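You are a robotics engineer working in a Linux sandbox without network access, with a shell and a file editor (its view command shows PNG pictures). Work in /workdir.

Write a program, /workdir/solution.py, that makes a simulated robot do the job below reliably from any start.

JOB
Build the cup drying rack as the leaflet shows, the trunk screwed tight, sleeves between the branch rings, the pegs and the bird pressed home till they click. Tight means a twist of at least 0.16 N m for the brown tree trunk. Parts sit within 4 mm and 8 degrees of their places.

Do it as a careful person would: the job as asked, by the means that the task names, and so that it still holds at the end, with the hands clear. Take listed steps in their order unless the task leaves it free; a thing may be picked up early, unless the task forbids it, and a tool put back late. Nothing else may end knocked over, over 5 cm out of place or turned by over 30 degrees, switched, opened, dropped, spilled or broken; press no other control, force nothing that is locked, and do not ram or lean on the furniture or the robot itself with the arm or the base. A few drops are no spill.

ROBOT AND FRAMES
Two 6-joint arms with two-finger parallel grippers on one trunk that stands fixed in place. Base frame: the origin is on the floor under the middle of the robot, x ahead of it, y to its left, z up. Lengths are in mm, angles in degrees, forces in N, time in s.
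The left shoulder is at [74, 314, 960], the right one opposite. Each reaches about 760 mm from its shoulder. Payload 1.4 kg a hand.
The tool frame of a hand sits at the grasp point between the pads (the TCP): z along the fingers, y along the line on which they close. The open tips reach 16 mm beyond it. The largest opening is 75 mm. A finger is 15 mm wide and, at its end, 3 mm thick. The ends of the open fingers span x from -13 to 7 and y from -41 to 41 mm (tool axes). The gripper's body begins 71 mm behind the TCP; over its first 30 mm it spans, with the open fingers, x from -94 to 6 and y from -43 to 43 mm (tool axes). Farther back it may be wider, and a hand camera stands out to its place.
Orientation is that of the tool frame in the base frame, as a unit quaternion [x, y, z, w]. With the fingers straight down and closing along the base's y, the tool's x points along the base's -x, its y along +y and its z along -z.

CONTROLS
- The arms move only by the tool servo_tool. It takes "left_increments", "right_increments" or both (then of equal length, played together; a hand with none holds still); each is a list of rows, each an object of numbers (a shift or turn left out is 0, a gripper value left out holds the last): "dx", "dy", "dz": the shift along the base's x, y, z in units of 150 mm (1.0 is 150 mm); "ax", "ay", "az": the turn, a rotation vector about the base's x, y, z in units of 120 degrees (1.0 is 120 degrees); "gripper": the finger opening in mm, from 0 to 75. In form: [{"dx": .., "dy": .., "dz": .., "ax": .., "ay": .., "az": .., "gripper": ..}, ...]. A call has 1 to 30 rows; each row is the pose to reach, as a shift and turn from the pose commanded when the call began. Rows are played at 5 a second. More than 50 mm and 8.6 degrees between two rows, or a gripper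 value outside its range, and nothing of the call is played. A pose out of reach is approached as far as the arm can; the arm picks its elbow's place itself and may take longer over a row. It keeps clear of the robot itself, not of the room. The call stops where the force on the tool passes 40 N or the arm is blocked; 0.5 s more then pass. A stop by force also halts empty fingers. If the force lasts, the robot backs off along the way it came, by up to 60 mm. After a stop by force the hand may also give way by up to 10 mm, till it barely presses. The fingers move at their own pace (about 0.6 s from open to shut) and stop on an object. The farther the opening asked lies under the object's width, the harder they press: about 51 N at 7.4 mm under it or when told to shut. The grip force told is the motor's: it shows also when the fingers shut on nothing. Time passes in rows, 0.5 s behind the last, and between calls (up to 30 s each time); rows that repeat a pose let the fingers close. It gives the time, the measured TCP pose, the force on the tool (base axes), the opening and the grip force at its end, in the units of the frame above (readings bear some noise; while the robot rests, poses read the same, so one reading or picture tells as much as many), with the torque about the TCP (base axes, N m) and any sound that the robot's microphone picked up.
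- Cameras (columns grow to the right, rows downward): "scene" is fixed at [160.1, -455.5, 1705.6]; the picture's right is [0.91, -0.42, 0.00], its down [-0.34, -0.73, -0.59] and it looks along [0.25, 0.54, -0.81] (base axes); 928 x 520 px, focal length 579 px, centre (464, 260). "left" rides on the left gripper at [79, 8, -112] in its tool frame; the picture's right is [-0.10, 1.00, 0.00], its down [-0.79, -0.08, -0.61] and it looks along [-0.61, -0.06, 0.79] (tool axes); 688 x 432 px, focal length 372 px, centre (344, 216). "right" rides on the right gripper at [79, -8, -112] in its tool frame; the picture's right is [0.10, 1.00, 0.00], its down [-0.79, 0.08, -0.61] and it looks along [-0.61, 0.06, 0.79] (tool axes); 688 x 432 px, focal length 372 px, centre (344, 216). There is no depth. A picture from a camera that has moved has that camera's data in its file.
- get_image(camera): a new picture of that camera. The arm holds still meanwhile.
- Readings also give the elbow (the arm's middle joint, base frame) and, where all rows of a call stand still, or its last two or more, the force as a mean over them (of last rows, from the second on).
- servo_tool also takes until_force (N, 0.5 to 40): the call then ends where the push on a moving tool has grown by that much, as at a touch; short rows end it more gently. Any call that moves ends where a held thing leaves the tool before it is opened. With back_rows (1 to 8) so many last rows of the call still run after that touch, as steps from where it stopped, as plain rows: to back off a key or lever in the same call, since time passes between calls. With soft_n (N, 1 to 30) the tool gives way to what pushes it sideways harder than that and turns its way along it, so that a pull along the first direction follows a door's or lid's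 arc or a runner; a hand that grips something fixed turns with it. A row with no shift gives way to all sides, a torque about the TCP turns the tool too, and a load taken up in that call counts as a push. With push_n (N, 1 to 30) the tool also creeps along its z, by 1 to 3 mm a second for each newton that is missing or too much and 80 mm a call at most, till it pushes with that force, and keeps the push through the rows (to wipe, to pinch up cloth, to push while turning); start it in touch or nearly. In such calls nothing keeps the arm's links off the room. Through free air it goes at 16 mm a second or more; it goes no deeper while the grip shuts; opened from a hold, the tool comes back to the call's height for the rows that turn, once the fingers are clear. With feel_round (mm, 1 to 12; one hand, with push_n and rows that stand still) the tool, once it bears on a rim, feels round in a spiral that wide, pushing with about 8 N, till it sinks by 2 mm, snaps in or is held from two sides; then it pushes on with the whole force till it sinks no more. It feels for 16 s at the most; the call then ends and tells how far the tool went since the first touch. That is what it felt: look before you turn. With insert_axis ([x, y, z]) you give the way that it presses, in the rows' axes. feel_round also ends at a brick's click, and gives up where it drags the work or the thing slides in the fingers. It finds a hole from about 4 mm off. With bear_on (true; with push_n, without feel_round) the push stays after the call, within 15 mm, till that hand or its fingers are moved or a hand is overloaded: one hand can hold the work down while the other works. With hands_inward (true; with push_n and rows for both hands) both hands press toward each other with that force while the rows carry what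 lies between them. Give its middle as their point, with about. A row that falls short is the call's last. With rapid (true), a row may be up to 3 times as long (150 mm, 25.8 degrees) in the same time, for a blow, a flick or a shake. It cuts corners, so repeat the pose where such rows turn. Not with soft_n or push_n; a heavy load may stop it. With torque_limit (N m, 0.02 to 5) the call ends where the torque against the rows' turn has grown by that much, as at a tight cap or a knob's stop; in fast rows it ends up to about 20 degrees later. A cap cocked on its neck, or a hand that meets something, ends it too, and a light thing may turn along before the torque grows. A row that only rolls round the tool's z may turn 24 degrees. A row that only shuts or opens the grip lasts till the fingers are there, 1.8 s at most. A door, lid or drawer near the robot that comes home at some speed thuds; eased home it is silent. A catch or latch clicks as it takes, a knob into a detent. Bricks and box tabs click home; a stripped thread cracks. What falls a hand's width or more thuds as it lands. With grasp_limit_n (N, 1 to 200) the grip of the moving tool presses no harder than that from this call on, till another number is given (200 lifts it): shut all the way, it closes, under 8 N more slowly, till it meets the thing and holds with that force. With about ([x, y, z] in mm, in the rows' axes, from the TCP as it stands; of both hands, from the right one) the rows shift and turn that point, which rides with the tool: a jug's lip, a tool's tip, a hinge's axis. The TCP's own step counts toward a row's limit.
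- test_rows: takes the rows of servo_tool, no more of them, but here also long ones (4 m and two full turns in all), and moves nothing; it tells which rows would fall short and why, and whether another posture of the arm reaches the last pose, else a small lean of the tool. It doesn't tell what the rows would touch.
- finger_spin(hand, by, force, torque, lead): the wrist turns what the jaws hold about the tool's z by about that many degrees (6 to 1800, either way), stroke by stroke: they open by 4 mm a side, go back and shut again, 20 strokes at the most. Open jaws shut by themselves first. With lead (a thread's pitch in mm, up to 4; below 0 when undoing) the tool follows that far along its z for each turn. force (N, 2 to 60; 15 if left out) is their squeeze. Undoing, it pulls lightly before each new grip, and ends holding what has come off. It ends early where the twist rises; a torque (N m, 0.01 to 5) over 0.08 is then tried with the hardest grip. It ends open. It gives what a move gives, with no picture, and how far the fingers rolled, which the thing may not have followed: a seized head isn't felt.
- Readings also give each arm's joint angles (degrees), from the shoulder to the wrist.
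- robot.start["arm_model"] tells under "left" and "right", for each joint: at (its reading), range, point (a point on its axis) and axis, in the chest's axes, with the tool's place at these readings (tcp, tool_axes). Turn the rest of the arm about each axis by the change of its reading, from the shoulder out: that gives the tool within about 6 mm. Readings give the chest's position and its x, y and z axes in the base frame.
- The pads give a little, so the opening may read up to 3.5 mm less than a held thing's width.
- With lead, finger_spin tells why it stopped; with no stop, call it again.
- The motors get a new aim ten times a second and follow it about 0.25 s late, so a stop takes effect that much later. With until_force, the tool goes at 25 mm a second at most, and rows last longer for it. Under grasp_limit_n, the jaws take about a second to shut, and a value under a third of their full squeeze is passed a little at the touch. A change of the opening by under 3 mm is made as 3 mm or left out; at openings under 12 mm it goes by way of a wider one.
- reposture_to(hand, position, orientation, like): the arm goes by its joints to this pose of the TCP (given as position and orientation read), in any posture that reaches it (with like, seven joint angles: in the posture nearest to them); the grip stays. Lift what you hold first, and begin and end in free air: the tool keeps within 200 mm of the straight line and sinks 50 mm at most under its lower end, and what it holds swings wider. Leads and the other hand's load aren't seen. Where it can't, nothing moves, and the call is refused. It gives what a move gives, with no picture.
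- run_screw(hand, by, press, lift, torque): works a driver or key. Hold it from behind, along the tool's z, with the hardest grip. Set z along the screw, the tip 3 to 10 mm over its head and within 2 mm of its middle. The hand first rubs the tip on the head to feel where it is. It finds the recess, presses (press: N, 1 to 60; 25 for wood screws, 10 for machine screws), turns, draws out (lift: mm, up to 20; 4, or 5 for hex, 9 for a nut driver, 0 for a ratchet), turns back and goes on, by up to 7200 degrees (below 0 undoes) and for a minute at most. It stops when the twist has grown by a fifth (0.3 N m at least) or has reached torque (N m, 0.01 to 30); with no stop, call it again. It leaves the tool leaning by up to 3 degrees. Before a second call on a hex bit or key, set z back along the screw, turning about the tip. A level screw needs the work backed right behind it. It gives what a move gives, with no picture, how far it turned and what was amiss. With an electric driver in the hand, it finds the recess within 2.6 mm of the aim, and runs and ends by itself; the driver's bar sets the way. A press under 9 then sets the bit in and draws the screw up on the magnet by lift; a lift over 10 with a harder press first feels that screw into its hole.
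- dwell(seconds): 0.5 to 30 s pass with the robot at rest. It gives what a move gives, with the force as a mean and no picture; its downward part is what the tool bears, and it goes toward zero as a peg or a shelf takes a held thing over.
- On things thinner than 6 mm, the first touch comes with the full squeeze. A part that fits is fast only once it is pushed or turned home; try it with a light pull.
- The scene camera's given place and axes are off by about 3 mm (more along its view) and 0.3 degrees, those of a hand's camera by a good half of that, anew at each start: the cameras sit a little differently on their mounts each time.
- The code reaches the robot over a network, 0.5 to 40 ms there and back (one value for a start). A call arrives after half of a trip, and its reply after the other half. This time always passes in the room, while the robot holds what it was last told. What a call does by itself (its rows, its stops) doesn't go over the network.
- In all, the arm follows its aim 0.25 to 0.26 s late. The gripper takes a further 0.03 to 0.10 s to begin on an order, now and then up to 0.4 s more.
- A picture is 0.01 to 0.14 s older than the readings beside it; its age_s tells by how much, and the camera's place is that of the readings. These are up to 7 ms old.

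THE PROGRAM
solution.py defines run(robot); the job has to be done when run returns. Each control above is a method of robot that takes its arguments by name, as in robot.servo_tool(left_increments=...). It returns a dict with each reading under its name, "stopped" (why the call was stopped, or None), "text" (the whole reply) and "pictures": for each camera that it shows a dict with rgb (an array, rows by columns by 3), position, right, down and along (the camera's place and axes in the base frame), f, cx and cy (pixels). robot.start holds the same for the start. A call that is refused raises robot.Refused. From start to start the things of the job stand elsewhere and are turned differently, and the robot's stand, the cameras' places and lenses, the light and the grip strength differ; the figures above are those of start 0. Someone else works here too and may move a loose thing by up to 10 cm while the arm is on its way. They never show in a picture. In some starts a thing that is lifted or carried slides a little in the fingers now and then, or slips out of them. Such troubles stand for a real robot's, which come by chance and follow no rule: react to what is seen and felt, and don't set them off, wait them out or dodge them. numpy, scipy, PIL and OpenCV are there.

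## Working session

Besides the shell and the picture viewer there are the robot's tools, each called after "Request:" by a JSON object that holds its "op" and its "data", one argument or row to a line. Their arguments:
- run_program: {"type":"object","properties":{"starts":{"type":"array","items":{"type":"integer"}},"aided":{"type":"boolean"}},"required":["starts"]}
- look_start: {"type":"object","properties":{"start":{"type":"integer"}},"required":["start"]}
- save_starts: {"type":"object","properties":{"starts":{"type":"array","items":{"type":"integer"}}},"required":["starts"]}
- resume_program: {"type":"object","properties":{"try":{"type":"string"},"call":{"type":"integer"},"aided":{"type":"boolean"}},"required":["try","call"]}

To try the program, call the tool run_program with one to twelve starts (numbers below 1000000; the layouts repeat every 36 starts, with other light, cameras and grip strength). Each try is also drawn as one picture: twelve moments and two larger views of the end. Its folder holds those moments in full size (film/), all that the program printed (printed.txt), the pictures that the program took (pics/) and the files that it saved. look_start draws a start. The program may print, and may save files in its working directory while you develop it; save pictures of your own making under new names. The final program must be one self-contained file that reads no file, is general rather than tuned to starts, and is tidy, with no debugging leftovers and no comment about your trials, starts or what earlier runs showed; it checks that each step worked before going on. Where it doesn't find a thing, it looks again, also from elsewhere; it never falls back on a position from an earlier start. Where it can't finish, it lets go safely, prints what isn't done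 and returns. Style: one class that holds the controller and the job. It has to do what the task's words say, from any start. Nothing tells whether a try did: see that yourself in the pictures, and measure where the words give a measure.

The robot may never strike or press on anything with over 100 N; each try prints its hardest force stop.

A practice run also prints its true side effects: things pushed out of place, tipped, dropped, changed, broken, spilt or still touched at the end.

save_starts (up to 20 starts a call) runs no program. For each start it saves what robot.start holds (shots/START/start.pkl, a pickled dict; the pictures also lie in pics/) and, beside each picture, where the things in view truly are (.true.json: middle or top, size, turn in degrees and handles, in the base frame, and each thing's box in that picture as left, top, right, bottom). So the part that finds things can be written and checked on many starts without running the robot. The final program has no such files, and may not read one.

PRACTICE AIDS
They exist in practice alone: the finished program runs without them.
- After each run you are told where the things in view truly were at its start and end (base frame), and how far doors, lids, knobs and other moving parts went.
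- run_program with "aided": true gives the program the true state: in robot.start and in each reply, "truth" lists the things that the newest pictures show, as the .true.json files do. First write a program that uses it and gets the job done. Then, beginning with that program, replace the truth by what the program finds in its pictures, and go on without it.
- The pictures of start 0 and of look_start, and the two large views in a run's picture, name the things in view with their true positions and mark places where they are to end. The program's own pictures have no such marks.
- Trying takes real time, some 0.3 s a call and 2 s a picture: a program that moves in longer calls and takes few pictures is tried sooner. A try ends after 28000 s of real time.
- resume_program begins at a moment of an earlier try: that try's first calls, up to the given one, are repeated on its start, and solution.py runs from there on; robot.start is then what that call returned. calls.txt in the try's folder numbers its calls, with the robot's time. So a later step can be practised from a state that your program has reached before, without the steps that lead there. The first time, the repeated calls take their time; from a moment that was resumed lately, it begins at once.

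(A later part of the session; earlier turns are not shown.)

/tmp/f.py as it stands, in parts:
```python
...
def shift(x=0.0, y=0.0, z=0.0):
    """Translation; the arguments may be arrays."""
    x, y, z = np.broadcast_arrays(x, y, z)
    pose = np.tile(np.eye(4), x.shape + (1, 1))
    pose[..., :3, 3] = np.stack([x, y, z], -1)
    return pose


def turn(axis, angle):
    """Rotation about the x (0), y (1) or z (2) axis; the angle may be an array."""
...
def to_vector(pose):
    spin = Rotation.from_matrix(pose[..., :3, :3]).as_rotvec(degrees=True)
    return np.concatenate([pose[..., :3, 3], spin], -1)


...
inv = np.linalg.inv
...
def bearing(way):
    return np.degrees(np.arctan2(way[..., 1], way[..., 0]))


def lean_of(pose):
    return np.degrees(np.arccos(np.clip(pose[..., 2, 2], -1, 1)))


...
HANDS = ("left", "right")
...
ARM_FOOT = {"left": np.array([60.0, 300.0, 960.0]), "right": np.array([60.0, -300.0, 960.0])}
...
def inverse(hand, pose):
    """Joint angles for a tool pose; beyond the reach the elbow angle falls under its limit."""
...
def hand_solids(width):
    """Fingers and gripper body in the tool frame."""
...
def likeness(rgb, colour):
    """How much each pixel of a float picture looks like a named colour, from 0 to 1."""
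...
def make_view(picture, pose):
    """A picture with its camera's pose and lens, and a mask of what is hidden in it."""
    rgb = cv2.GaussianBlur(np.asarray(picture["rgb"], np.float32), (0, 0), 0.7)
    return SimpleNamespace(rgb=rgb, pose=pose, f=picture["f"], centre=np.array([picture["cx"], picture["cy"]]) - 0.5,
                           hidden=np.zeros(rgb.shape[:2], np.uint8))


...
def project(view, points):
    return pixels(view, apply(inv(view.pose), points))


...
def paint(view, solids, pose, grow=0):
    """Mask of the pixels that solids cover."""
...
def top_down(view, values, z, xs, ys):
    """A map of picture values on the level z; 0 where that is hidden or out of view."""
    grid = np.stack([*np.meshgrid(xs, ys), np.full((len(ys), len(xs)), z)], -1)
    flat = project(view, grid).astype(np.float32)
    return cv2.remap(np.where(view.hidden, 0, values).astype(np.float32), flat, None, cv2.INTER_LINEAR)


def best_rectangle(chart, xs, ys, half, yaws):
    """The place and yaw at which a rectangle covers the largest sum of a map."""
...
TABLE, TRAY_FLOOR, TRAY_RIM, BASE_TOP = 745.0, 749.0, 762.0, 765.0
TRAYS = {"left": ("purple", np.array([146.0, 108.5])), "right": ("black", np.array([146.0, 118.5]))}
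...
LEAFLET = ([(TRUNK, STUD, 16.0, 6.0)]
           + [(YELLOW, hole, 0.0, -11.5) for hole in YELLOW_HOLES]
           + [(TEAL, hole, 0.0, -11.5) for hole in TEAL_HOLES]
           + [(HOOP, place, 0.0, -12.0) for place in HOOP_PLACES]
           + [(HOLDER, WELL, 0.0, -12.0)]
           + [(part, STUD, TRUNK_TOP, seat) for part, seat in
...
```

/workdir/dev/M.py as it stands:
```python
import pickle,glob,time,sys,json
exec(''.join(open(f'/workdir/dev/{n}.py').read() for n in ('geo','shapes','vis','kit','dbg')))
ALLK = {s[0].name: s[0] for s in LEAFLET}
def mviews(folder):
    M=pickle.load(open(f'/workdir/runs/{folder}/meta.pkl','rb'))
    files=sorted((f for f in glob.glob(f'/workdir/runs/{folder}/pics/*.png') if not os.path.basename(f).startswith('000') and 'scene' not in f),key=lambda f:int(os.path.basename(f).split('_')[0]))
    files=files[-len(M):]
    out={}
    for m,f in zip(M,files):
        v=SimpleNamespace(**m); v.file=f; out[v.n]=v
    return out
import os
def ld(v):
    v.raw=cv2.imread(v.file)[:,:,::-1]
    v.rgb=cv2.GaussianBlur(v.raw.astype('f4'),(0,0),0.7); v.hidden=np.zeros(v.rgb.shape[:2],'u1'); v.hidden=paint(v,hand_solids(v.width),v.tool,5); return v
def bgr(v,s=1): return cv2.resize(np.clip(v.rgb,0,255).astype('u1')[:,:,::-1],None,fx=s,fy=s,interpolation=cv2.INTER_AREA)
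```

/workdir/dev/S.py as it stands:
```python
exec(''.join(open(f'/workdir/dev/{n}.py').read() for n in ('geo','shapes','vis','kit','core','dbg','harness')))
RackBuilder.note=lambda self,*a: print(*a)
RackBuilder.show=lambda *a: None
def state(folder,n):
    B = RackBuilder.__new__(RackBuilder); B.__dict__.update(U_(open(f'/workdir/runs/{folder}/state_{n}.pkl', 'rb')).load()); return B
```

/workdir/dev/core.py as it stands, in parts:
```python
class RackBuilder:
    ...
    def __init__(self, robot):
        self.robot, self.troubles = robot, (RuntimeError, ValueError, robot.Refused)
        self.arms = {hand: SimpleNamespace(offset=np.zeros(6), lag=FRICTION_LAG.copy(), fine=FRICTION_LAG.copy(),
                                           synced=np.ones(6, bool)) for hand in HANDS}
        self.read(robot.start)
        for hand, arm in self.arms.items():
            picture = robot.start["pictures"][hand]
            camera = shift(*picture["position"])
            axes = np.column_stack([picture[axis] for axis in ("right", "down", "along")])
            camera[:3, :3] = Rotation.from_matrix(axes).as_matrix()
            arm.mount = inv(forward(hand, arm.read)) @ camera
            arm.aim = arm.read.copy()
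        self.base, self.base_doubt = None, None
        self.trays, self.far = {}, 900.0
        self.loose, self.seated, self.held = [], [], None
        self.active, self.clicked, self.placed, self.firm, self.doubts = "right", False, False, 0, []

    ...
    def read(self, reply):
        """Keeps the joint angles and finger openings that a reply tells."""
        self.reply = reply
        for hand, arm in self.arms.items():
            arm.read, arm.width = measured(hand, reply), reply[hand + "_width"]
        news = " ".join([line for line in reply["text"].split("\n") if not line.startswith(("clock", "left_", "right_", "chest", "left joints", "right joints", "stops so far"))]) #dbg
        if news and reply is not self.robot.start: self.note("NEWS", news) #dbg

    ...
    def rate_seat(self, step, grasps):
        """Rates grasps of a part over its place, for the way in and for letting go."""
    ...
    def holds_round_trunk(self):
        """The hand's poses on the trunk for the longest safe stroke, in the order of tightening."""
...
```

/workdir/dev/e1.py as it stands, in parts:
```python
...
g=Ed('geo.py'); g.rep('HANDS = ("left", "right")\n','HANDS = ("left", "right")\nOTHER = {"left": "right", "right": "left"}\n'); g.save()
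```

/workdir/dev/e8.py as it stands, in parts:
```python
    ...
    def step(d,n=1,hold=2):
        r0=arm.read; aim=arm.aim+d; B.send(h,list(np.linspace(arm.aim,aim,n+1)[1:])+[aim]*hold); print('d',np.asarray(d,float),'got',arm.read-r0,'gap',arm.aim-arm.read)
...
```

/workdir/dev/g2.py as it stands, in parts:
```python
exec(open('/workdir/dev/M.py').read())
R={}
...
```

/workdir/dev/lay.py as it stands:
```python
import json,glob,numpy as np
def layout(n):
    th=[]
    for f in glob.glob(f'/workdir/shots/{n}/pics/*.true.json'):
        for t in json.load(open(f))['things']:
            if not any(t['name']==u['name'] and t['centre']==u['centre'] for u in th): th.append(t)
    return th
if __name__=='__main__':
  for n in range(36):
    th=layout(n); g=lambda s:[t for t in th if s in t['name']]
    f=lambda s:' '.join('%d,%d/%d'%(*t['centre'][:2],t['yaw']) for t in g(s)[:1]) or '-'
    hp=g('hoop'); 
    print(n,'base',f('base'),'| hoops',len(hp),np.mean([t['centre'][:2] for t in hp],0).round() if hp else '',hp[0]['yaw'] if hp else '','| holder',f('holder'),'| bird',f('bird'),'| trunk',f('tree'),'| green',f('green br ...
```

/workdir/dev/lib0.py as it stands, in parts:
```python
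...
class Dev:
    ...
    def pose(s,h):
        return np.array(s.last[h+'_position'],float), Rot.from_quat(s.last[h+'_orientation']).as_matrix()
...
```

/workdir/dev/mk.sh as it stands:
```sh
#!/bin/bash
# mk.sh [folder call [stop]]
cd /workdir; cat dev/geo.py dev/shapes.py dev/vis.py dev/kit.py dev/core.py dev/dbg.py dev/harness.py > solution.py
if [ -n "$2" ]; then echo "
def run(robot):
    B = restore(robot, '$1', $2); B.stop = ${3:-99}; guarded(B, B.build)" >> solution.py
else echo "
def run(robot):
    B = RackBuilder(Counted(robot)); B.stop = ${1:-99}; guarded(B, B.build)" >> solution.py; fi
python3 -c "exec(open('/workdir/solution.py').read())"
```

View /workdir/shots/11/pics/000_scene.png

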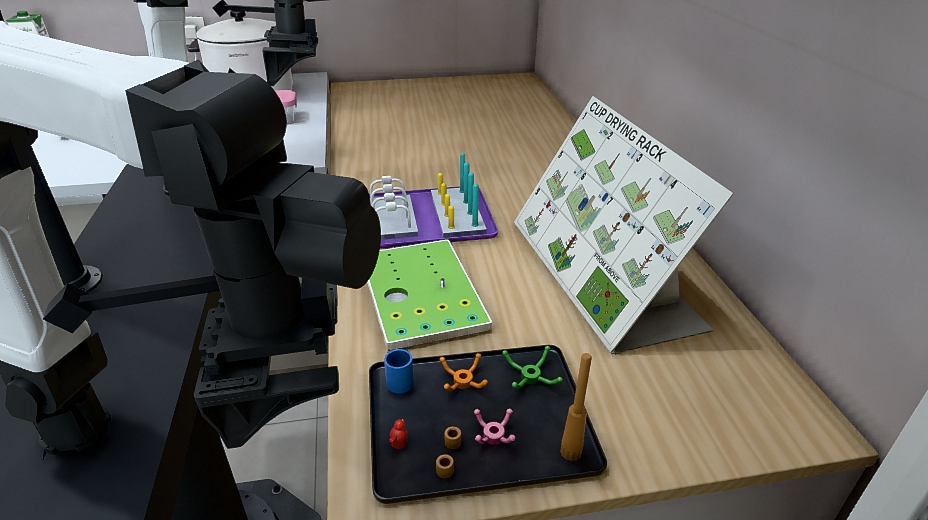

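```bash
cd /workdir && cat > dev/edge.py <<'EOF'
exec(open('dev/M.py').read())
from lay import layout
def scene(path):
    j=json.load(open(path+'.json')); cam=shift(*j['position']); cam[:3,:3]=np.column_stack([j['right'],j['down'],j['along']])
    return make_view(dict(j,rgb=cv2.imread(path+'.png')[:,:,::-1]),cam)
def topim(v,xs,ys,z=745.):
    grid=np.stack([*np.meshgrid(xs,ys),np.full((len(ys),len(xs)),z)],-1)
    return cv2.remap(v.rgb,project(v,grid).astype('f4'),None,cv2.INTER_LINEAR)
if __name__=='__main__':
  ims=[]
  for n in range(36):
    v=scene(f'shots/{n}/pics/000_scene'); xs=np.arange(100,700,3.); ys=np.arange(750,-550,-5.)
    im=np.ascontiguousarray(topim(v,xs,ys).clip(0,255).astype('u1')[:,:,::-1])
    for x in (200,300,400): cv2.line(im,(int((x-100)/3),0),(int((x-100)/3),8),(0,0,255),1);cv2.line(im,(int((x-100)/3),252),(int((x-100)/3),260),(0,0,255),1)
    cv2.putText(im,str(n),(150,18),0,0.55,(0,0,255),2); ims.append(im)
  cv2.imwrite('/tmp/edges.png',np.vstack([np.hstack(ims[k:k+9]) for k in range(0,36,9)]))
EOF
PYTHONPATH=dev python3 dev/edge.py
python3 - <<'EOF'
import cv2,glob,numpy as np,json
fs=sorted(glob.glob('/workdir/runs/054_start1019/pics/*.png'),key=lambda f:int(f.split('/')[-1].split('_')[0]))
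ims=[]
for f in fs[3:43]:
    im=cv2.resize(cv2.imread(f),(276,173),interpolation=cv2.INTER_AREA); cv2.putText(im,f.split('/')[-1][:5],(3,14),0,0.5,(0,0,255),2); ims.append(im)
cv2.imwrite('/tmp/m.png',np.vstack([np.hstack(ims[k:k+6]) for k in range(0,36,6)]))
EOF
```

```text
Traceback (most recent call last):
  File "/workdir/dev/edge.py", line 1, in <module>
    exec(open('dev/M.py').read())
    ~~~~^^^^^^^^^^^^^^^^^^^^^^^^^
  File "<string>", line 2, in <module>
  File "<string>", line 5, in <module>
ModuleNotFoundError: No module named 'cv2'
```

View /tmp/edges.png

```text
The path /tmp/edges.png does not exist. Please provide a valid path.
```

View /tmp/m.png

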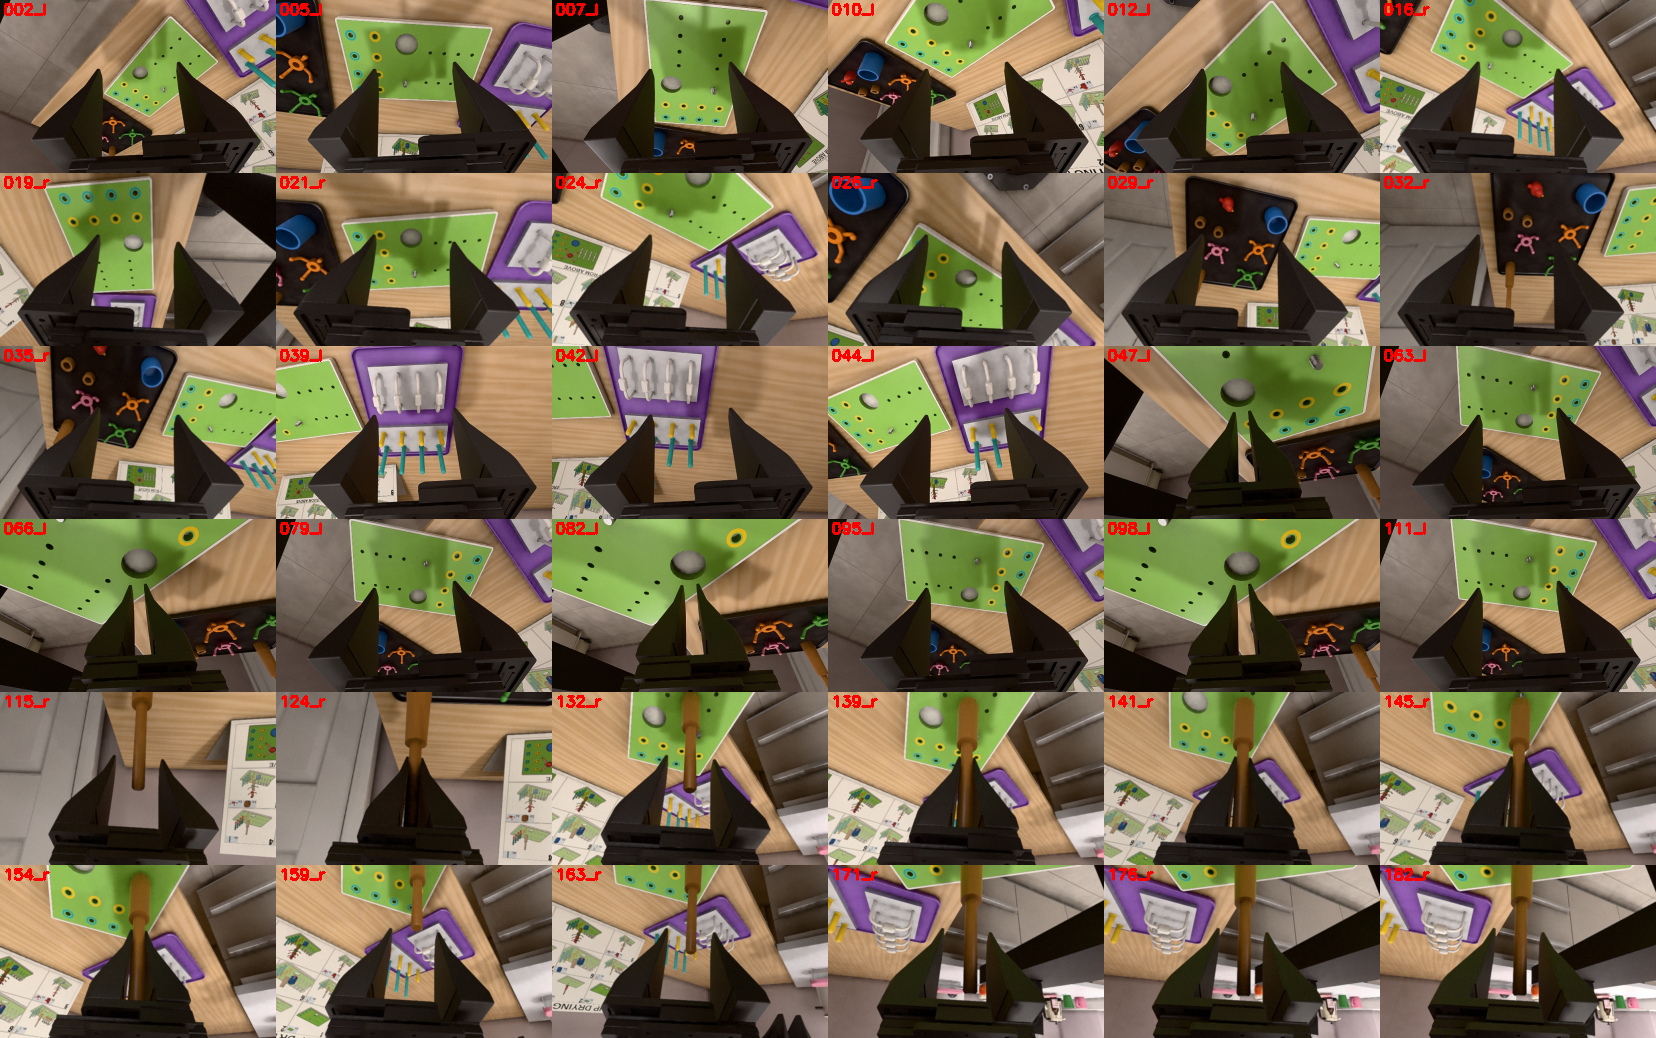

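```bash
cd /workdir && sed -i 's/^from lay import layout/exec(open("dev\/lay.py").read().split("if __name__")[0])/' dev/edge.py && python3 dev/edge.py; dev/mk.sh 0; cat dev/ov.sh
```

```text
#!/bin/bash
for d in /workdir/runs/$1_start*; do echo "== ${d##*/}"; grep -E "TROUBLE|GAVE|SCORE|CRASH|NEWS" $d/log.txt | grep -v "heard: snap$" | sed 's/  */ /g' | cut -c1-${2:-130} | uniq -f1; done
```

View /tmp/edges.png

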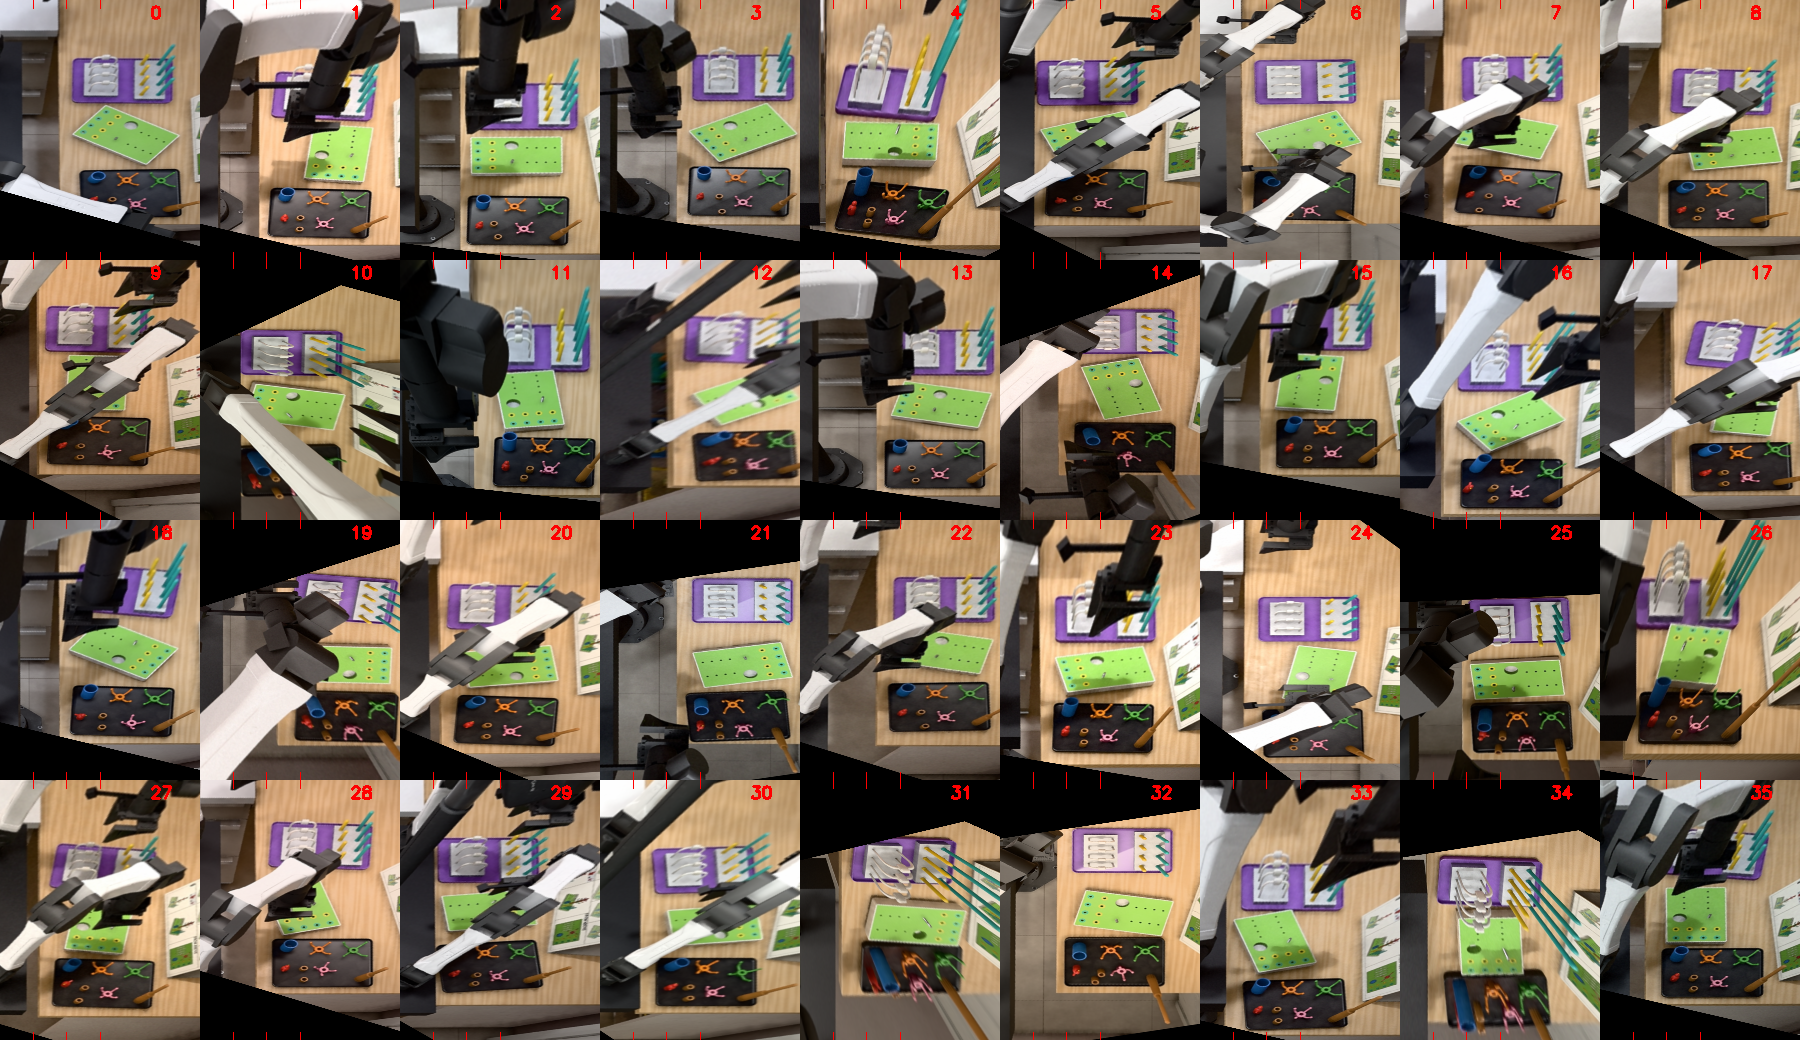

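Request:
{"op": "run_program", "data": {
  "starts": [1019],
  "aided": true
}}

```text
start 1019: the program ran to its end; ended at 144 s after 64 calls; force stops 0; side effects: none; picture: runs/055_start1019/film.png
truly, at the start (base frame, mm): green rack base middle [490.0, 31.0, 763.0], turned -83.0 degrees; white plate hoop middle [456.0, 360.0, 784.0], turned -90.0 degrees; white plate hoop middle [456.0, 320.0, 784.0], turned -90.0 degrees; white plate hoop middle [456.0, 280.0, 784.0], turned -90.0 degrees; white plate hoop middle [456.0, 240.0, 784.0], turned -90.0 degrees; blue spoon holder middle [432.0, -187.0, 775.0], turned 88.0 degrees; large green branch ring middle [626.0, -207.0, 762.0], turned 88.0 degrees; brown trunk sleeve middle [492.0, -305.0, 759.0], turned 165.0 degrees; medium orange branch ring middle [525.0, -199.0, 762.0], turned 88.0 degrees; brown trunk sleeve middle [475.0, -348.0, 759.0], turned 88.0 degrees; small pink branch ring middle [548.0, -305.0, 762.0], turned -99.0 degrees; short yellow peg middle [576.0, 375.0, 780.0], turned 90.0 degrees; short yellow peg middle [576.0, 325.0, 780.0], turned 90.0 degrees; short yellow peg middle [576.0, 275.0, 780.0], turned 90.0 degrees; short yellow peg middle [576.0, 225.0, 780.0], turned 90.0 degrees; tall teal peg middle [626.0, 375.0, 803.0], turned 90.0 degrees
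truly, at the end (base frame, mm): green rack base middle [426.0, 23.0, 763.0], turned 44.0 degrees; white plate hoop middle [456.0, 360.0, 784.0], turned -90.0 degrees; white plate hoop middle [456.0, 320.0, 784.0], turned -90.0 degrees; white plate hoop middle [456.0, 280.0, 784.0], turned -90.0 degrees; white plate hoop middle [456.0, 240.0, 784.0], turned -90.0 degrees; blue spoon holder middle [432.0, -187.0, 775.0], turned 88.0 degrees; large green branch ring middle [626.0, -207.0, 762.0], turned 88.0 degrees; brown trunk sleeve middle [492.0, -305.0, 759.0], turned 165.0 degrees; medium orange branch ring middle [525.0, -199.0, 762.0], turned 88.0 degrees; brown trunk sleeve middle [475.0, -348.0, 759.0], turned 88.0 degrees; small pink branch ring middle [548.0, -305.0, 762.0], turned -99.0 degrees; short yellow peg middle [576.0, 375.0, 780.0], turned 90.0 degrees; short yellow peg middle [576.0, 325.0, 780.0], turned 90.0 degrees; short yellow peg middle [576.0, 275.0, 780.0], turned 90.0 degrees; short yellow peg middle [576.0, 225.0, 780.0], turned 90.0 degrees; tall teal peg middle [626.0, 375.0, 803.0], turned 90.0 degrees
Not done or not sure: not put in: trunk, yellow peg, yellow peg, yellow peg, yellow peg, teal peg, teal peg, teal peg, teal peg, hoop, hoop, hoop, hoop, holder, green ring, sleeve, orange ring, sleeve, pink ring, bird; the trunk is not screwed tight
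seated 0 calls 64 real 130
```

```bash
cd /workdir && cut -c1-200 runs/055_start1019/log.txt; sed -n 44,112p runs/054_start1019/calls.txt | tr '\n' ';' | sed 's/ s servo_tool//g'; cat runs/054_start1019/pics/047_left.json; cat > /tmp/r.py <<'EOF'
exec(open('dev/edge.py').read().split("if __name__=='__main__':\n  ims")[0])
# tray charts from the raw pictures of the faulty try
for hand,ns in (('right',('029','032','035')),('left',('039','042','044'))):
    side=1 if hand=='left' else -1; colour,half=TRAYS[hand]
    xs, ys = np.arange(150, 780, 3.0), side * 300 + np.arange(-340, 340, 3.0); chart=0; ims=[]
    for n in ns:
        v=scene(f'runs/054_start1019/pics/{n}_{hand}')
        j=json.load(open('runs/054_start1019/pics/000_%s.json'%hand))
        st=pickle.load(open('runs/055_start1019/meta.pkl','rb')); m=[m for m in st if m['hand']==hand][0]
        tool=v.pose@inv(m['pose'])@m['tool']; v.hidden=paint(v,hand_solids(75),tool,8)
        chart=chart+top_down(v,likeness(v.rgb,colour)-0.04,TRAY_RIM-1,xs,ys)
        c,p=best_rectangle(np.clip(chart,-.08,1),xs,ys,half,np.arange(-16,16.1,1)); print(hand,n,c,to_vector(p).round())
        ims.append(np.hstack([topim(v,xs,ys,761.)[::-1,:,::-1],np.repeat((np.clip(chart,-.08,1)[::-1,:,None]+.08)*230,3,2)]))
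    cv2.imwrite(f'/tmp/c_{hand}.png',np.hstack(ims))
cv2.imwrite('/tmp/c.png',np.vstack([cv2.imread('/tmp/c_left.png'),cv2.imread('/tmp/c_right.png')]))
EOF
python3 /tmp/r.py
```

```text
   2 search base 1.00 423 [494.04  11.69 775.27  -2.67  -4.03 -81.25]
  13 search base 1.00 419 [488.4   24.43 762.73  -1.74   0.64 -84.19]
  19 offsets [ 0.8  0.4  0.5  2.7 -2.5  0.8 -0.3 -0.3 -0.3  1.8 -0.2  0.7 -2.  -0.1 -1.3 -0.4  0.4 -0.2] rms [1.1 0.6 0.6 1.3 0.8 0.6]
  21 offsets [ 0.8  0.5  0.4  2.7 -2.5  0.7 -0.4 -0.4 -0.4  1.7 -0.1  0.6 -2.1 -0.1 -1.5 -0.5  0.4 -0.5] rms [1.1 0.6 0.7 1.3 0.8 0.6]
  23 tray [ 534. -253.    0.]
  25 tray [ 534. -253.    0.]
  27 tray [ 534. -250.    0.]
  30 tray [501. 320.   2.]
  32 tray [501. 323.   3.]
  34 tray [504. 320.   2.]
  34 FOUND 20 [('sle', 482, -336, 1.0), ('sle', 498, -293, 1.0), ('tru', 649, -330, 0.63), ('pin', 554, -292, 0.9), ('hol', 434, -176, 1.0), ('gre', 629, -188, 0.89), ('ora', 527, -184, 0.97), ('bir',
  34 CHECKPOINT surveyed t=72
  34 gap 12.646102098046185
  34 base off [-62.37  -7.44   0.  ] 129.53462131478904
  34 haul left 23 of 23 tilt 15
  43 hauled, off by [-24.1  21.2   8.9   5.3   5.9  -3. ]
  48 search base 1.00 393 [396.39  40.76 766.18   0.03   0.22  43.58]
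  48 base off [27.61 -2.76  0.  ] 4.988394928060131
  48 haul left 4 of 4 tilt 15
  55 hauled, off by [-4.8 -0.3  1.9 -0.3  0.8 -2.1]
  60 search base 1.00 386 [421.77  35.32 765.98   0.21   0.03  46.48]
  60 base off [2.23 2.68 0.  ] 2.085155825372027
  60 CHECKPOINT end t=125
  64 SCORE 16 BAD ['hoop [287, 222, -4] y-44 t0', 'hoop [259, 193, -4] y-44 t0', 'hoop [231, 164, -4] y-44 t0', 'hoop [203, 135, -4] y-44 t0', 'holder [-156, -107, -4] y0 t0', 'green  [-30, -340, -96]
44 107.1;45 109.2;46 112.1;47 113.8;48 113.8 s get_image;49 118.3;50 118.3 s get_image;51 120.1;52 121.8;53 127.9;54 131.0;55 132.9;56 134.0;57 135.8;58 137.9;59 141.0;60 142.7;61 142.7 s get_image;62 147.3;63 147.3 s get_image;64 149.0;65 150.6;66 156.7;67 159.8;68 161.7;69 162.8;70 164.5;71 166.7;72 169.7;73 171.5;74 171.5 s get_image;75 176.1;76 176.1 s get_image;77 177.8;78 179.5;79 185.7;80 189.4;81 191.3;82 192.4;83 194.1;84 196.2;85 199.3;86 201.0;87 201.0 s get_image;88 206.9;89 213.4;90 213.4 s get_image;91 215.2;92 216.7;93 217.8;94 218.9;95 220.4;96 222.2;97 223.9;98 223.9 s get_image;99 229.0;100 230.3;101 231.9;102 233.0;103 234.5;104 237.4;105 237.4 s get_image;106 239.2;107 240.7;108 242.4;109 244.2;110 245.9;111 245.9 s get_image;112 247.3;{"position": [479.8, 114.4, 904.3], "right": [0.933, -0.3514, 0.0773], "down": [-0.2547, -0.4935, 0.8316], "along": [-0.2541, -0.7956, -0.5499], "f": 372.4, "cx": 344.0, "cy": 216.0, "age_s": 0.027}right 029 0.6405389348204222 [ 522. -271.    0.    0.    0.   -3.]
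right 032 0.7865133323556984 [ 519. -271.    0.    0.    0.   -3.]
right 035 0.8152976898463239 [ 519. -271.    0.    0.    0.   -3.]
left 039 0.28324993685726024 [531. 299.   0.   0.   0.   2.]
left 042 0.344439002572192 [534. 302.   0.   0.   0.   3.]
left 044 0.37256292065363417 [531. 296.   0.   0.   0.   0.][ WARN:0@0.989] global loadsave.cpp:1063 imwrite_ Unsupported depth image for selected encoder is fallbacked to CV_8U.
```

View /tmp/c.png

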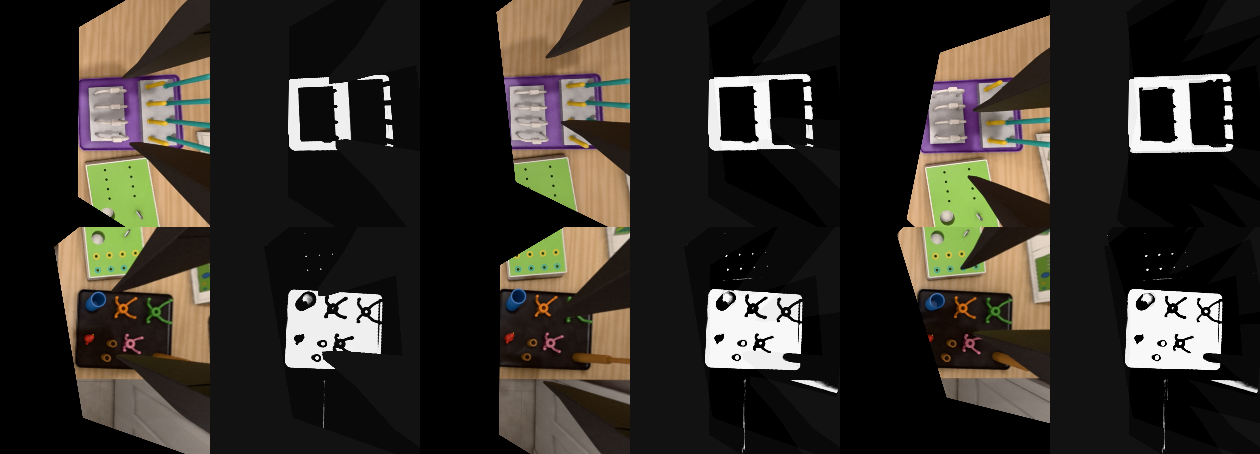

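```bash
cd /workdir && cat > /tmp/e2.py <<'EOF'
exec(open('dev/edge.py').read().split("if __name__=='__main__':\n  ims")[0])
for n in range(36):
    v=scene(f'shots/{n}/pics/000_scene'); xs=np.arange(140,400,2.); ys=np.arange(-450,700,5.)
    im=topim(v,xs,ys); h,s,val=np.moveaxis(cv2.cvtColor(im,cv2.COLOR_RGB2HSV),-1,0)
    wood=((abs(h-30)<16)&(s>.28)&(val>60)).astype(float)
    st=np.array([np.maximum(wood[:,k:k+6].mean(1)-wood[:,k-6:k].mean(1),0).sum() for k in range(6,len(xs)-6)]); e=xs[6+st.argmax()]
    th=layout(n); g=lambda s:[t for t in th if s in t['name']]
    hp=g('hoop'); a=np.radians(hp[0]['yaw']+90); L=np.mean([t['centre'][:2] for t in hp],0)+60*np.array([np.cos(a),np.sin(a)])
    ho=g('holder')[0]; a=np.radians(ho['yaw']-90); R=np.array(ho['centre'][:2])+np.array([[np.cos(a),-np.sin(a)],[np.sin(a),np.cos(a)]])@[98,-78]
    b=g('base')[0]
    print(n,'edge',e,'L',L.round(),'R',R.round(),'min-e %.0f max-e %.0f'%(min(L[0],R[0])-e,max(L[0],R[0])-e),'base-e %.0f'%(b['centre'][0]-e),'mid y %.0f'%((L[1]-108+R[1]+118)/2))
EOF
python3 /tmp/e2.py; ls runs/055_start1019 | head -20; ls runs/053_start219/*.pkl | head -40
```

```text
0 edge 274.0 L [458. 346.] R [ 478. -221.] min-e 184 max-e 204 base-e 196 mid y 67
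1 edge 274.0 L [462. 263.] R [ 447. -317.] min-e 173 max-e 188 base-e 233 mid y -22
2 edge 276.0 L [466. 200.] R [ 439. -363.] min-e 163 max-e 190 base-e 164 mid y -76
3 edge 332.0 L [516. 350.] R [ 504. -212.] min-e 172 max-e 184 base-e 188 mid y 74
4 edge 174.0 L [360. 268.] R [ 361. -308.] min-e 186 max-e 187 base-e 186 mid y -15
5 edge 202.0 L [349. 341.] R [ 376. -212.] min-e 147 max-e 174 base-e 162 mid y 69
6 edge 220.0 L [408. 339.] R [ 400. -230.] min-e 180 max-e 188 base-e 198 mid y 59
7 edge 178.0 L [424. 354.] R [ 411. -210.] min-e 233 max-e 246 base-e 231 mid y 77
8 edge 186.0 L [452. 299.] R [ 442. -266.] min-e 256 max-e 266 base-e 302 mid y 21
9 edge 186.0 L [389. 396.] R [ 395. -160.] min-e 203 max-e 209 base-e 204 mid y 123
10 edge 220.0 L [358. 301.] R [ 354. -282.] min-e 134 max-e 138 base-e 145 mid y 15
11 edge 320.0 L [516. 300.] R [ 527. -268.] min-e 196 max-e 207 base-e 170 mid y 21
12 edge 298.0 L [501. 349.] R [ 524. -229.] min-e 203 max-e 226 base-e 226 mid y 65
13 edge 330.0 L [522. 293.] R [ 493. -268.] min-e 163 max-e 192 base-e 188 mid y 18
14 edge 272.0 L [466. 400.] R [ 464. -176.] min-e 192 max-e 194 base-e 187 mid y 117
15 edge 276.0 L [448. 406.] R [ 464. -173.] min-e 172 max-e 188 base-e 141 mid y 122
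16 edge 222.0 L [410. 197.] R [ 417. -378.] min-e 188 max-e 195 base-e 194 mid y -86
17 edge 312.0 L [513. 321.] R [ 510. -283.] min-e 198 max-e 201 base-e 220 mid y 24
18 edge 274.0 L [465. 369.] R [ 452. -217.] min-e 178 max-e 191 base-e 185 mid y 81
19 edge 326.0 L [520. 407.] R [ 520. -216.] min-e 194 max-e 194 base-e 194 mid y 100
20 edge 186.0 L [392. 303.] R [ 408. -262.] min-e 206 max-e 222 base-e 238 mid y 26
21 edge 330.0 L [516. 350.] R [ 502. -225.] min-e 172 max-e 186 base-e 190 mid y 68
22 edge 324.0 L [516. 350.] R [ 502. -186.] min-e 178 max-e 192 base-e 191 mid y 87
23 edge 214.0 L [416. 250.] R [ 403. -297.] min-e 189 max-e 202 base-e 201 mid y -19
24 edge 230.0 L [411. 249.] R [ 426. -317.] min-e 181 max-e 196 base-e 217 mid y -29
25 edge 284.0 L [446. 244.] R [ 450. -294.] min-e 162 max-e 166 base-e 159 mid y -20
26 edge 206.0 L [350. 298.] R [ 357. -259.] min-e 144 max-e 151 base-e 159 mid y 24
27 edge 180.0 L [409. 315.] R [ 409. -261.] min-e 229 max-e 229 base-e 220 mid y 32
28 edge 262.0 L [461. 410.] R [ 464. -173.] min-e 199 max-e 202 base-e 141 mid y 124
29 edge 202.0 L [366. 350.] R [ 364. -183.] min-e 162 max-e 164 base-e 164 mid y 88
30 edge 218.0 L [407. 286.] R [ 414. -273.] min-e 189 max-e 196 base-e 219 mid y 12
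31 edge 214.0 L [401. 353.] R [ 426. -199.] min-e 187 max-e 212 base-e 223 mid y 82
32 edge 266.0 L [466. 400.] R [ 443. -157.] min-e 177 max-e 200 base-e 209 mid y 126
33 edge 178.0 L [366. 200.] R [ 373. -376.] min-e 188 max-e 195 base-e 139 mid y -83
34 edge 182.0 L [354. 255.] R [ 373. -323.] min-e 172 max-e 191 base-e 173 mid y -29
35 edge 232.0 L [420. 367.] R [ 414. -223.] min-e 182 max-e 188 base-e 137 mid y 77
calls.txt
film
film.png
log.txt
meta.pkl
o0002.jpg
o0013.jpg
o0023.jpg
o0025.jpg
o0027.jpg
o0030.jpg
o0032.jpg
o0034.jpg
o0048.jpg
o0060.jpg
pics
printed.txt
solution.py
state_34.pkl
state_60.pkl
runs/053_start219/meta.pkl
runs/053_start219/state_173.pkl
runs/053_start219/state_206.pkl
runs/053_start219/state_233.pkl
runs/053_start219/state_260.pkl
runs/053_start219/state_287.pkl
runs/053_start219/state_345.pkl
runs/053_start219/state_35.pkl
runs/053_start219/state_384.pkl
runs/053_start219/state_421.pkl
runs/053_start219/state_451.pkl
runs/053_start219/state_481.pkl
runs/053_start219/state_49.pkl
runs/053_start219/state_510.pkl
runs/053_start219/state_550.pkl
runs/053_start219/state_579.pkl
runs/053_start219/state_607.pkl
runs/053_start219/state_647.pkl
runs/053_start219/state_680.pkl
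runs/053_start219/state_710.pkl
runs/053_start219/state_736.pkl
runs/053_start219/state_768.pkl
runs/053_start219/state_802.pkl
runs/053_start219/truth.pkl
```

```bash
cd /workdir && grep -E "CHECKPOINT|base off|haul|screw" runs/053_start219/log.txt | cut -c1-90 | head -12; cat > /tmp/e3.py <<'EOF'
exec(open('dev/S.py').read())
import re as _re
cps=[int(l.split()[0]) for l in open('runs/053_start219/log.txt') if 'CHECKPOINT step' in l]
for y in (20,90):
  for x in (430,460,485,505):
    out=[]
    for i,n in enumerate(cps):
        B=state('053_start219',n); step=LEAFLET[i]; sort=step[0]
        spot=shift(x,y,BASE_TOP); B.base=spot@turn(2,np.mean([bearing(spot[:3,3]-ARM_FOOT[h]) for h in HANDS])+45)
        for h in HANDS: B.trays[h]=shift(0,y-74)@B.trays[h]
        for p in B.loose: p.pose=shift(0,y-74)@p.pose
        g,f=sort.grasps[0],sort.fits[0]
        r=B.rate_seat(step,g[f]); w=r[1]+sort.merit[0][f]-(sort.blind[0][f]>0)*(1.2+sort.blind[0][f]/30); k=w.argmax()
        j=inverse(sort.hand,B.base@shift(*step[1],step[2])@g[f][k])
        out.append('%s %.0f/%.1f/t%.0f/e%.0f'%(sort.name[:2],r[0][k],w[k],180-lean_of(g[f][k]),j[2]))
        if i==1: B.holds_round_trunk()
    print(x,y,' | '.join(out))
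EOF
python3 /tmp/e3.py
```

```text
  35 CHECKPOINT surveyed t=209
  35 base off [-92.89   3.14   0.  ] -158.98580557780804
  35 haul left 28 of 28 tilt 5
  44 hauled, off by [0.4 1.6 3.7 0.1 0.8 4.3]
  49 base off [-3.36 -8.89  0.  ] -3.8878663045296094
  49 CHECKPOINT step 0 t=258
  77 screw 40.0 110.0 10.237663540842487
 173 base off [-3.48 -6.15  0.  ] -1.9585863243022459
 173 CHECKPOINT step 1 t=587
 206 CHECKPOINT step 2 t=652
 233 CHECKPOINT step 3 t=704
 260 CHECKPOINT step 4 t=756
screw 35.0 104.0 13.722643047485667
430 20 tr 7/9.2/t15/e48 | ye 12/10.0/t20/e55 | ye 13/10.0/t20/e75 | ye 9/9.7/t20/e88 | ye 12/10.0/t20/e102 | te 13/9.9/t25/e58 | te 10/10.1/t20/e65 | te 11/10.1/t20/e81 | te 11/10.1/t20/e94 | ho 8/7.9/t5/e58 | ho 4/7.5/t10/e69 | ho 4/7.5/t10/e68 | ho 4/7.5/t10/e67 | ho 13/9.9/t15/e58 | gr 9/9.0/t25/e59 | sl 6/9.0/t25/e58 | or 9/8.9/t25/e59 | sl 6/9.0/t25/e58 | pi 4/8.9/t20/e45 | bi 4/8.7/t25/e58
screw 40.0 98.0 14.11337988903379
460 20 tr 8/7.8/t20/e48 | ye 11/10.0/t25/e52 | ye 13/10.0/t20/e62 | ye 9/9.7/t20/e77 | ye 12/10.0/t20/e94 | te 13/9.6/t30/e56 | te 9/9.9/t20/e49 | te 11/10.1/t20/e70 | te 11/10.1/t20/e85 | ho 5/7.7/t10/e57 | ho 4/7.5/t10/e58 | ho 4/7.5/t10/e58 | ho 4/7.5/t10/e57 | ho 13/9.6/t20/e56 | gr 6/8.4/t25/e46 | sl 5/8.9/t25/e46 | or 6/8.3/t25/e46 | sl 5/8.9/t25/e46 | pi 6/8.7/t25/e46 | bi 4/8.5/t25/e45
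screw 40.0 98.0 13.287738301750753
485 20 tr 9/7.5/t25/e51 | ye 11/9.7/t30/e52 | ye 13/10.0/t25/e62 | ye 9/9.7/t20/e67 | ye 12/10.0/t20/e86 | te 13/9.3/t35/e56 | te 10/9.8/t25/e50 | te 11/10.1/t20/e58 | te 11/10.1/t20/e75 | ho 5/7.4/t10/e43 | ho 4/7.5/t15/e59 | ho 4/7.5/t15/e60 | ho 4/7.5/t15/e59 | ho 13/9.3/t25/e57 | gr 8/8.1/t30/e49 | sl 6/8.7/t30/e50 | or 8/7.9/t30/e49 | sl 6/8.7/t30/e50 | pi 6/8.2/t30/e49 | bi 4/8.2/t30/e48
screw 40.0 98.0 8.035114033471501
505 20 tr 12/6.9/t30/e55 | ye 12/9.4/t35/e54 | ye 11/9.9/t25/e51 | ye 9/9.7/t20/e57 | ye 12/10.0/t20/e78 | te 7/8.5/t35/e43 | te 10/9.6/t30/e54 | te 10/9.8/t25/e61 | te 11/10.1/t20/e67 | ho 0/-0.4/t15/e47 | ho 4/7.4/t15/e50 | ho 4/7.4/t15/e51 | ho 4/7.4/t15/e51 | ho 9/8.8/t30/e60 | gr 9/7.9/t35/e54 | sl 6/8.3/t35/e55 | or 9/7.8/t35/e54 | sl 6/8.3/t35/e55 | pi 6/7.7/t35/e54 | bi 4/8.0/t35/e54
screw 40.0 110.0 9.770843750735025
430 90 tr 14/6.9/t30/e60 | ye 12/10.0/t20/e74 | ye 13/10.0/t20/e89 | ye 9/9.7/t20/e100 | ye 12/10.0/t20/e113 | te 14/10.1/t20/e64 | te 10/10.1/t20/e80 | te 11/10.1/t20/e94 | te 11/10.1/t20/e105 | ho 12/8.2/t5/e77 | ho 4/7.5/t10/e85 | ho 4/7.5/t10/e85 | ho 4/7.5/t10/e83 | ho 11/9.3/t25/e55 | gr 9/8.0/t35/e59 | sl 5/8.5/t30/e45 | or 9/7.8/t35/e59 | sl 5/8.5/t30/e45 | pi 5/8.0/t30/e44 | bi 4/8.0/t30/e43
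screw 40.0 104.0 2.505876938278422
460 90 tr 8/6.5/t30/e48 | ye 12/10.0/t20/e61 | ye 13/10.0/t20/e78 | ye 9/9.7/t20/e90 | ye 12/10.0/t20/e105 | te 15/9.9/t25/e62 | te 10/10.1/t20/e68 | te 11/10.1/t20/e83 | te 11/10.1/t20/e96 | ho 10/8.1/t5/e66 | ho 4/7.5/t10/e76 | ho 4/7.5/t10/e76 | ho 4/7.5/t10/e75 | ho 9/8.8/t30/e54 | gr 9/7.8/t40/e61 | sl 6/8.3/t35/e48 | or 9/7.7/t40/e61 | sl 6/8.3/t35/e48 | pi 6/7.7/t35/e47 | bi 4/7.8/t35/e46
screw 40.0 104.0 -4.697456081056937
485 90 tr 10/6.2/t35/e51 | ye 12/10.0/t25/e60 | ye 12/10.0/t20/e68 | ye 9/9.7/t20/e81 | ye 12/10.0/t20/e97 | te 15/9.6/t30/e62 | te 10/10.1/t20/e55 | te 11/10.1/t20/e74 | te 11/10.1/t20/e87 | ho 7/7.8/t5/e54 | ho 4/7.5/t10/e66 | ho 4/7.5/t10/e67 | ho 4/7.5/t10/e67 | ho 6/7.8/t35/e55 | gr 9/7.8/t40/e52 | sl 6/7.9/t40/e53 | or 9/7.7/t40/e52 | sl 6/7.9/t40/e53 | pi 6/6.7/t40/e52 | bi 4/7.6/t40/e52
screw 40.0 104.0 -7.658954679474585
505 90 tr 12/5.5/t40/e56 | ye 12/9.7/t30/e61 | ye 12/10.0/t20/e58 | ye 9/9.7/t20/e73 | ye 12/10.0/t20/e91 | te 10/9.5/t30/e50 | te 10/9.9/t25/e58 | te 11/10.1/t20/e64 | te 11/10.0/t20/e80 | ho 5/7.7/t10/e56 | ho 4/7.5/t10/e58 | ho 4/7.5/t10/e59 | ho 4/7.5/t10/e59 | ho 6/7.8/t35/e44 | gr 4/6.4/t40/e42 | sl 4/7.6/t40/e43 | or 4/6.3/t40/e42 | sl 4/7.6/t40/e43 | pi 3/5.1/t40/e41 | bi 4/7.1/t45/e58
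```

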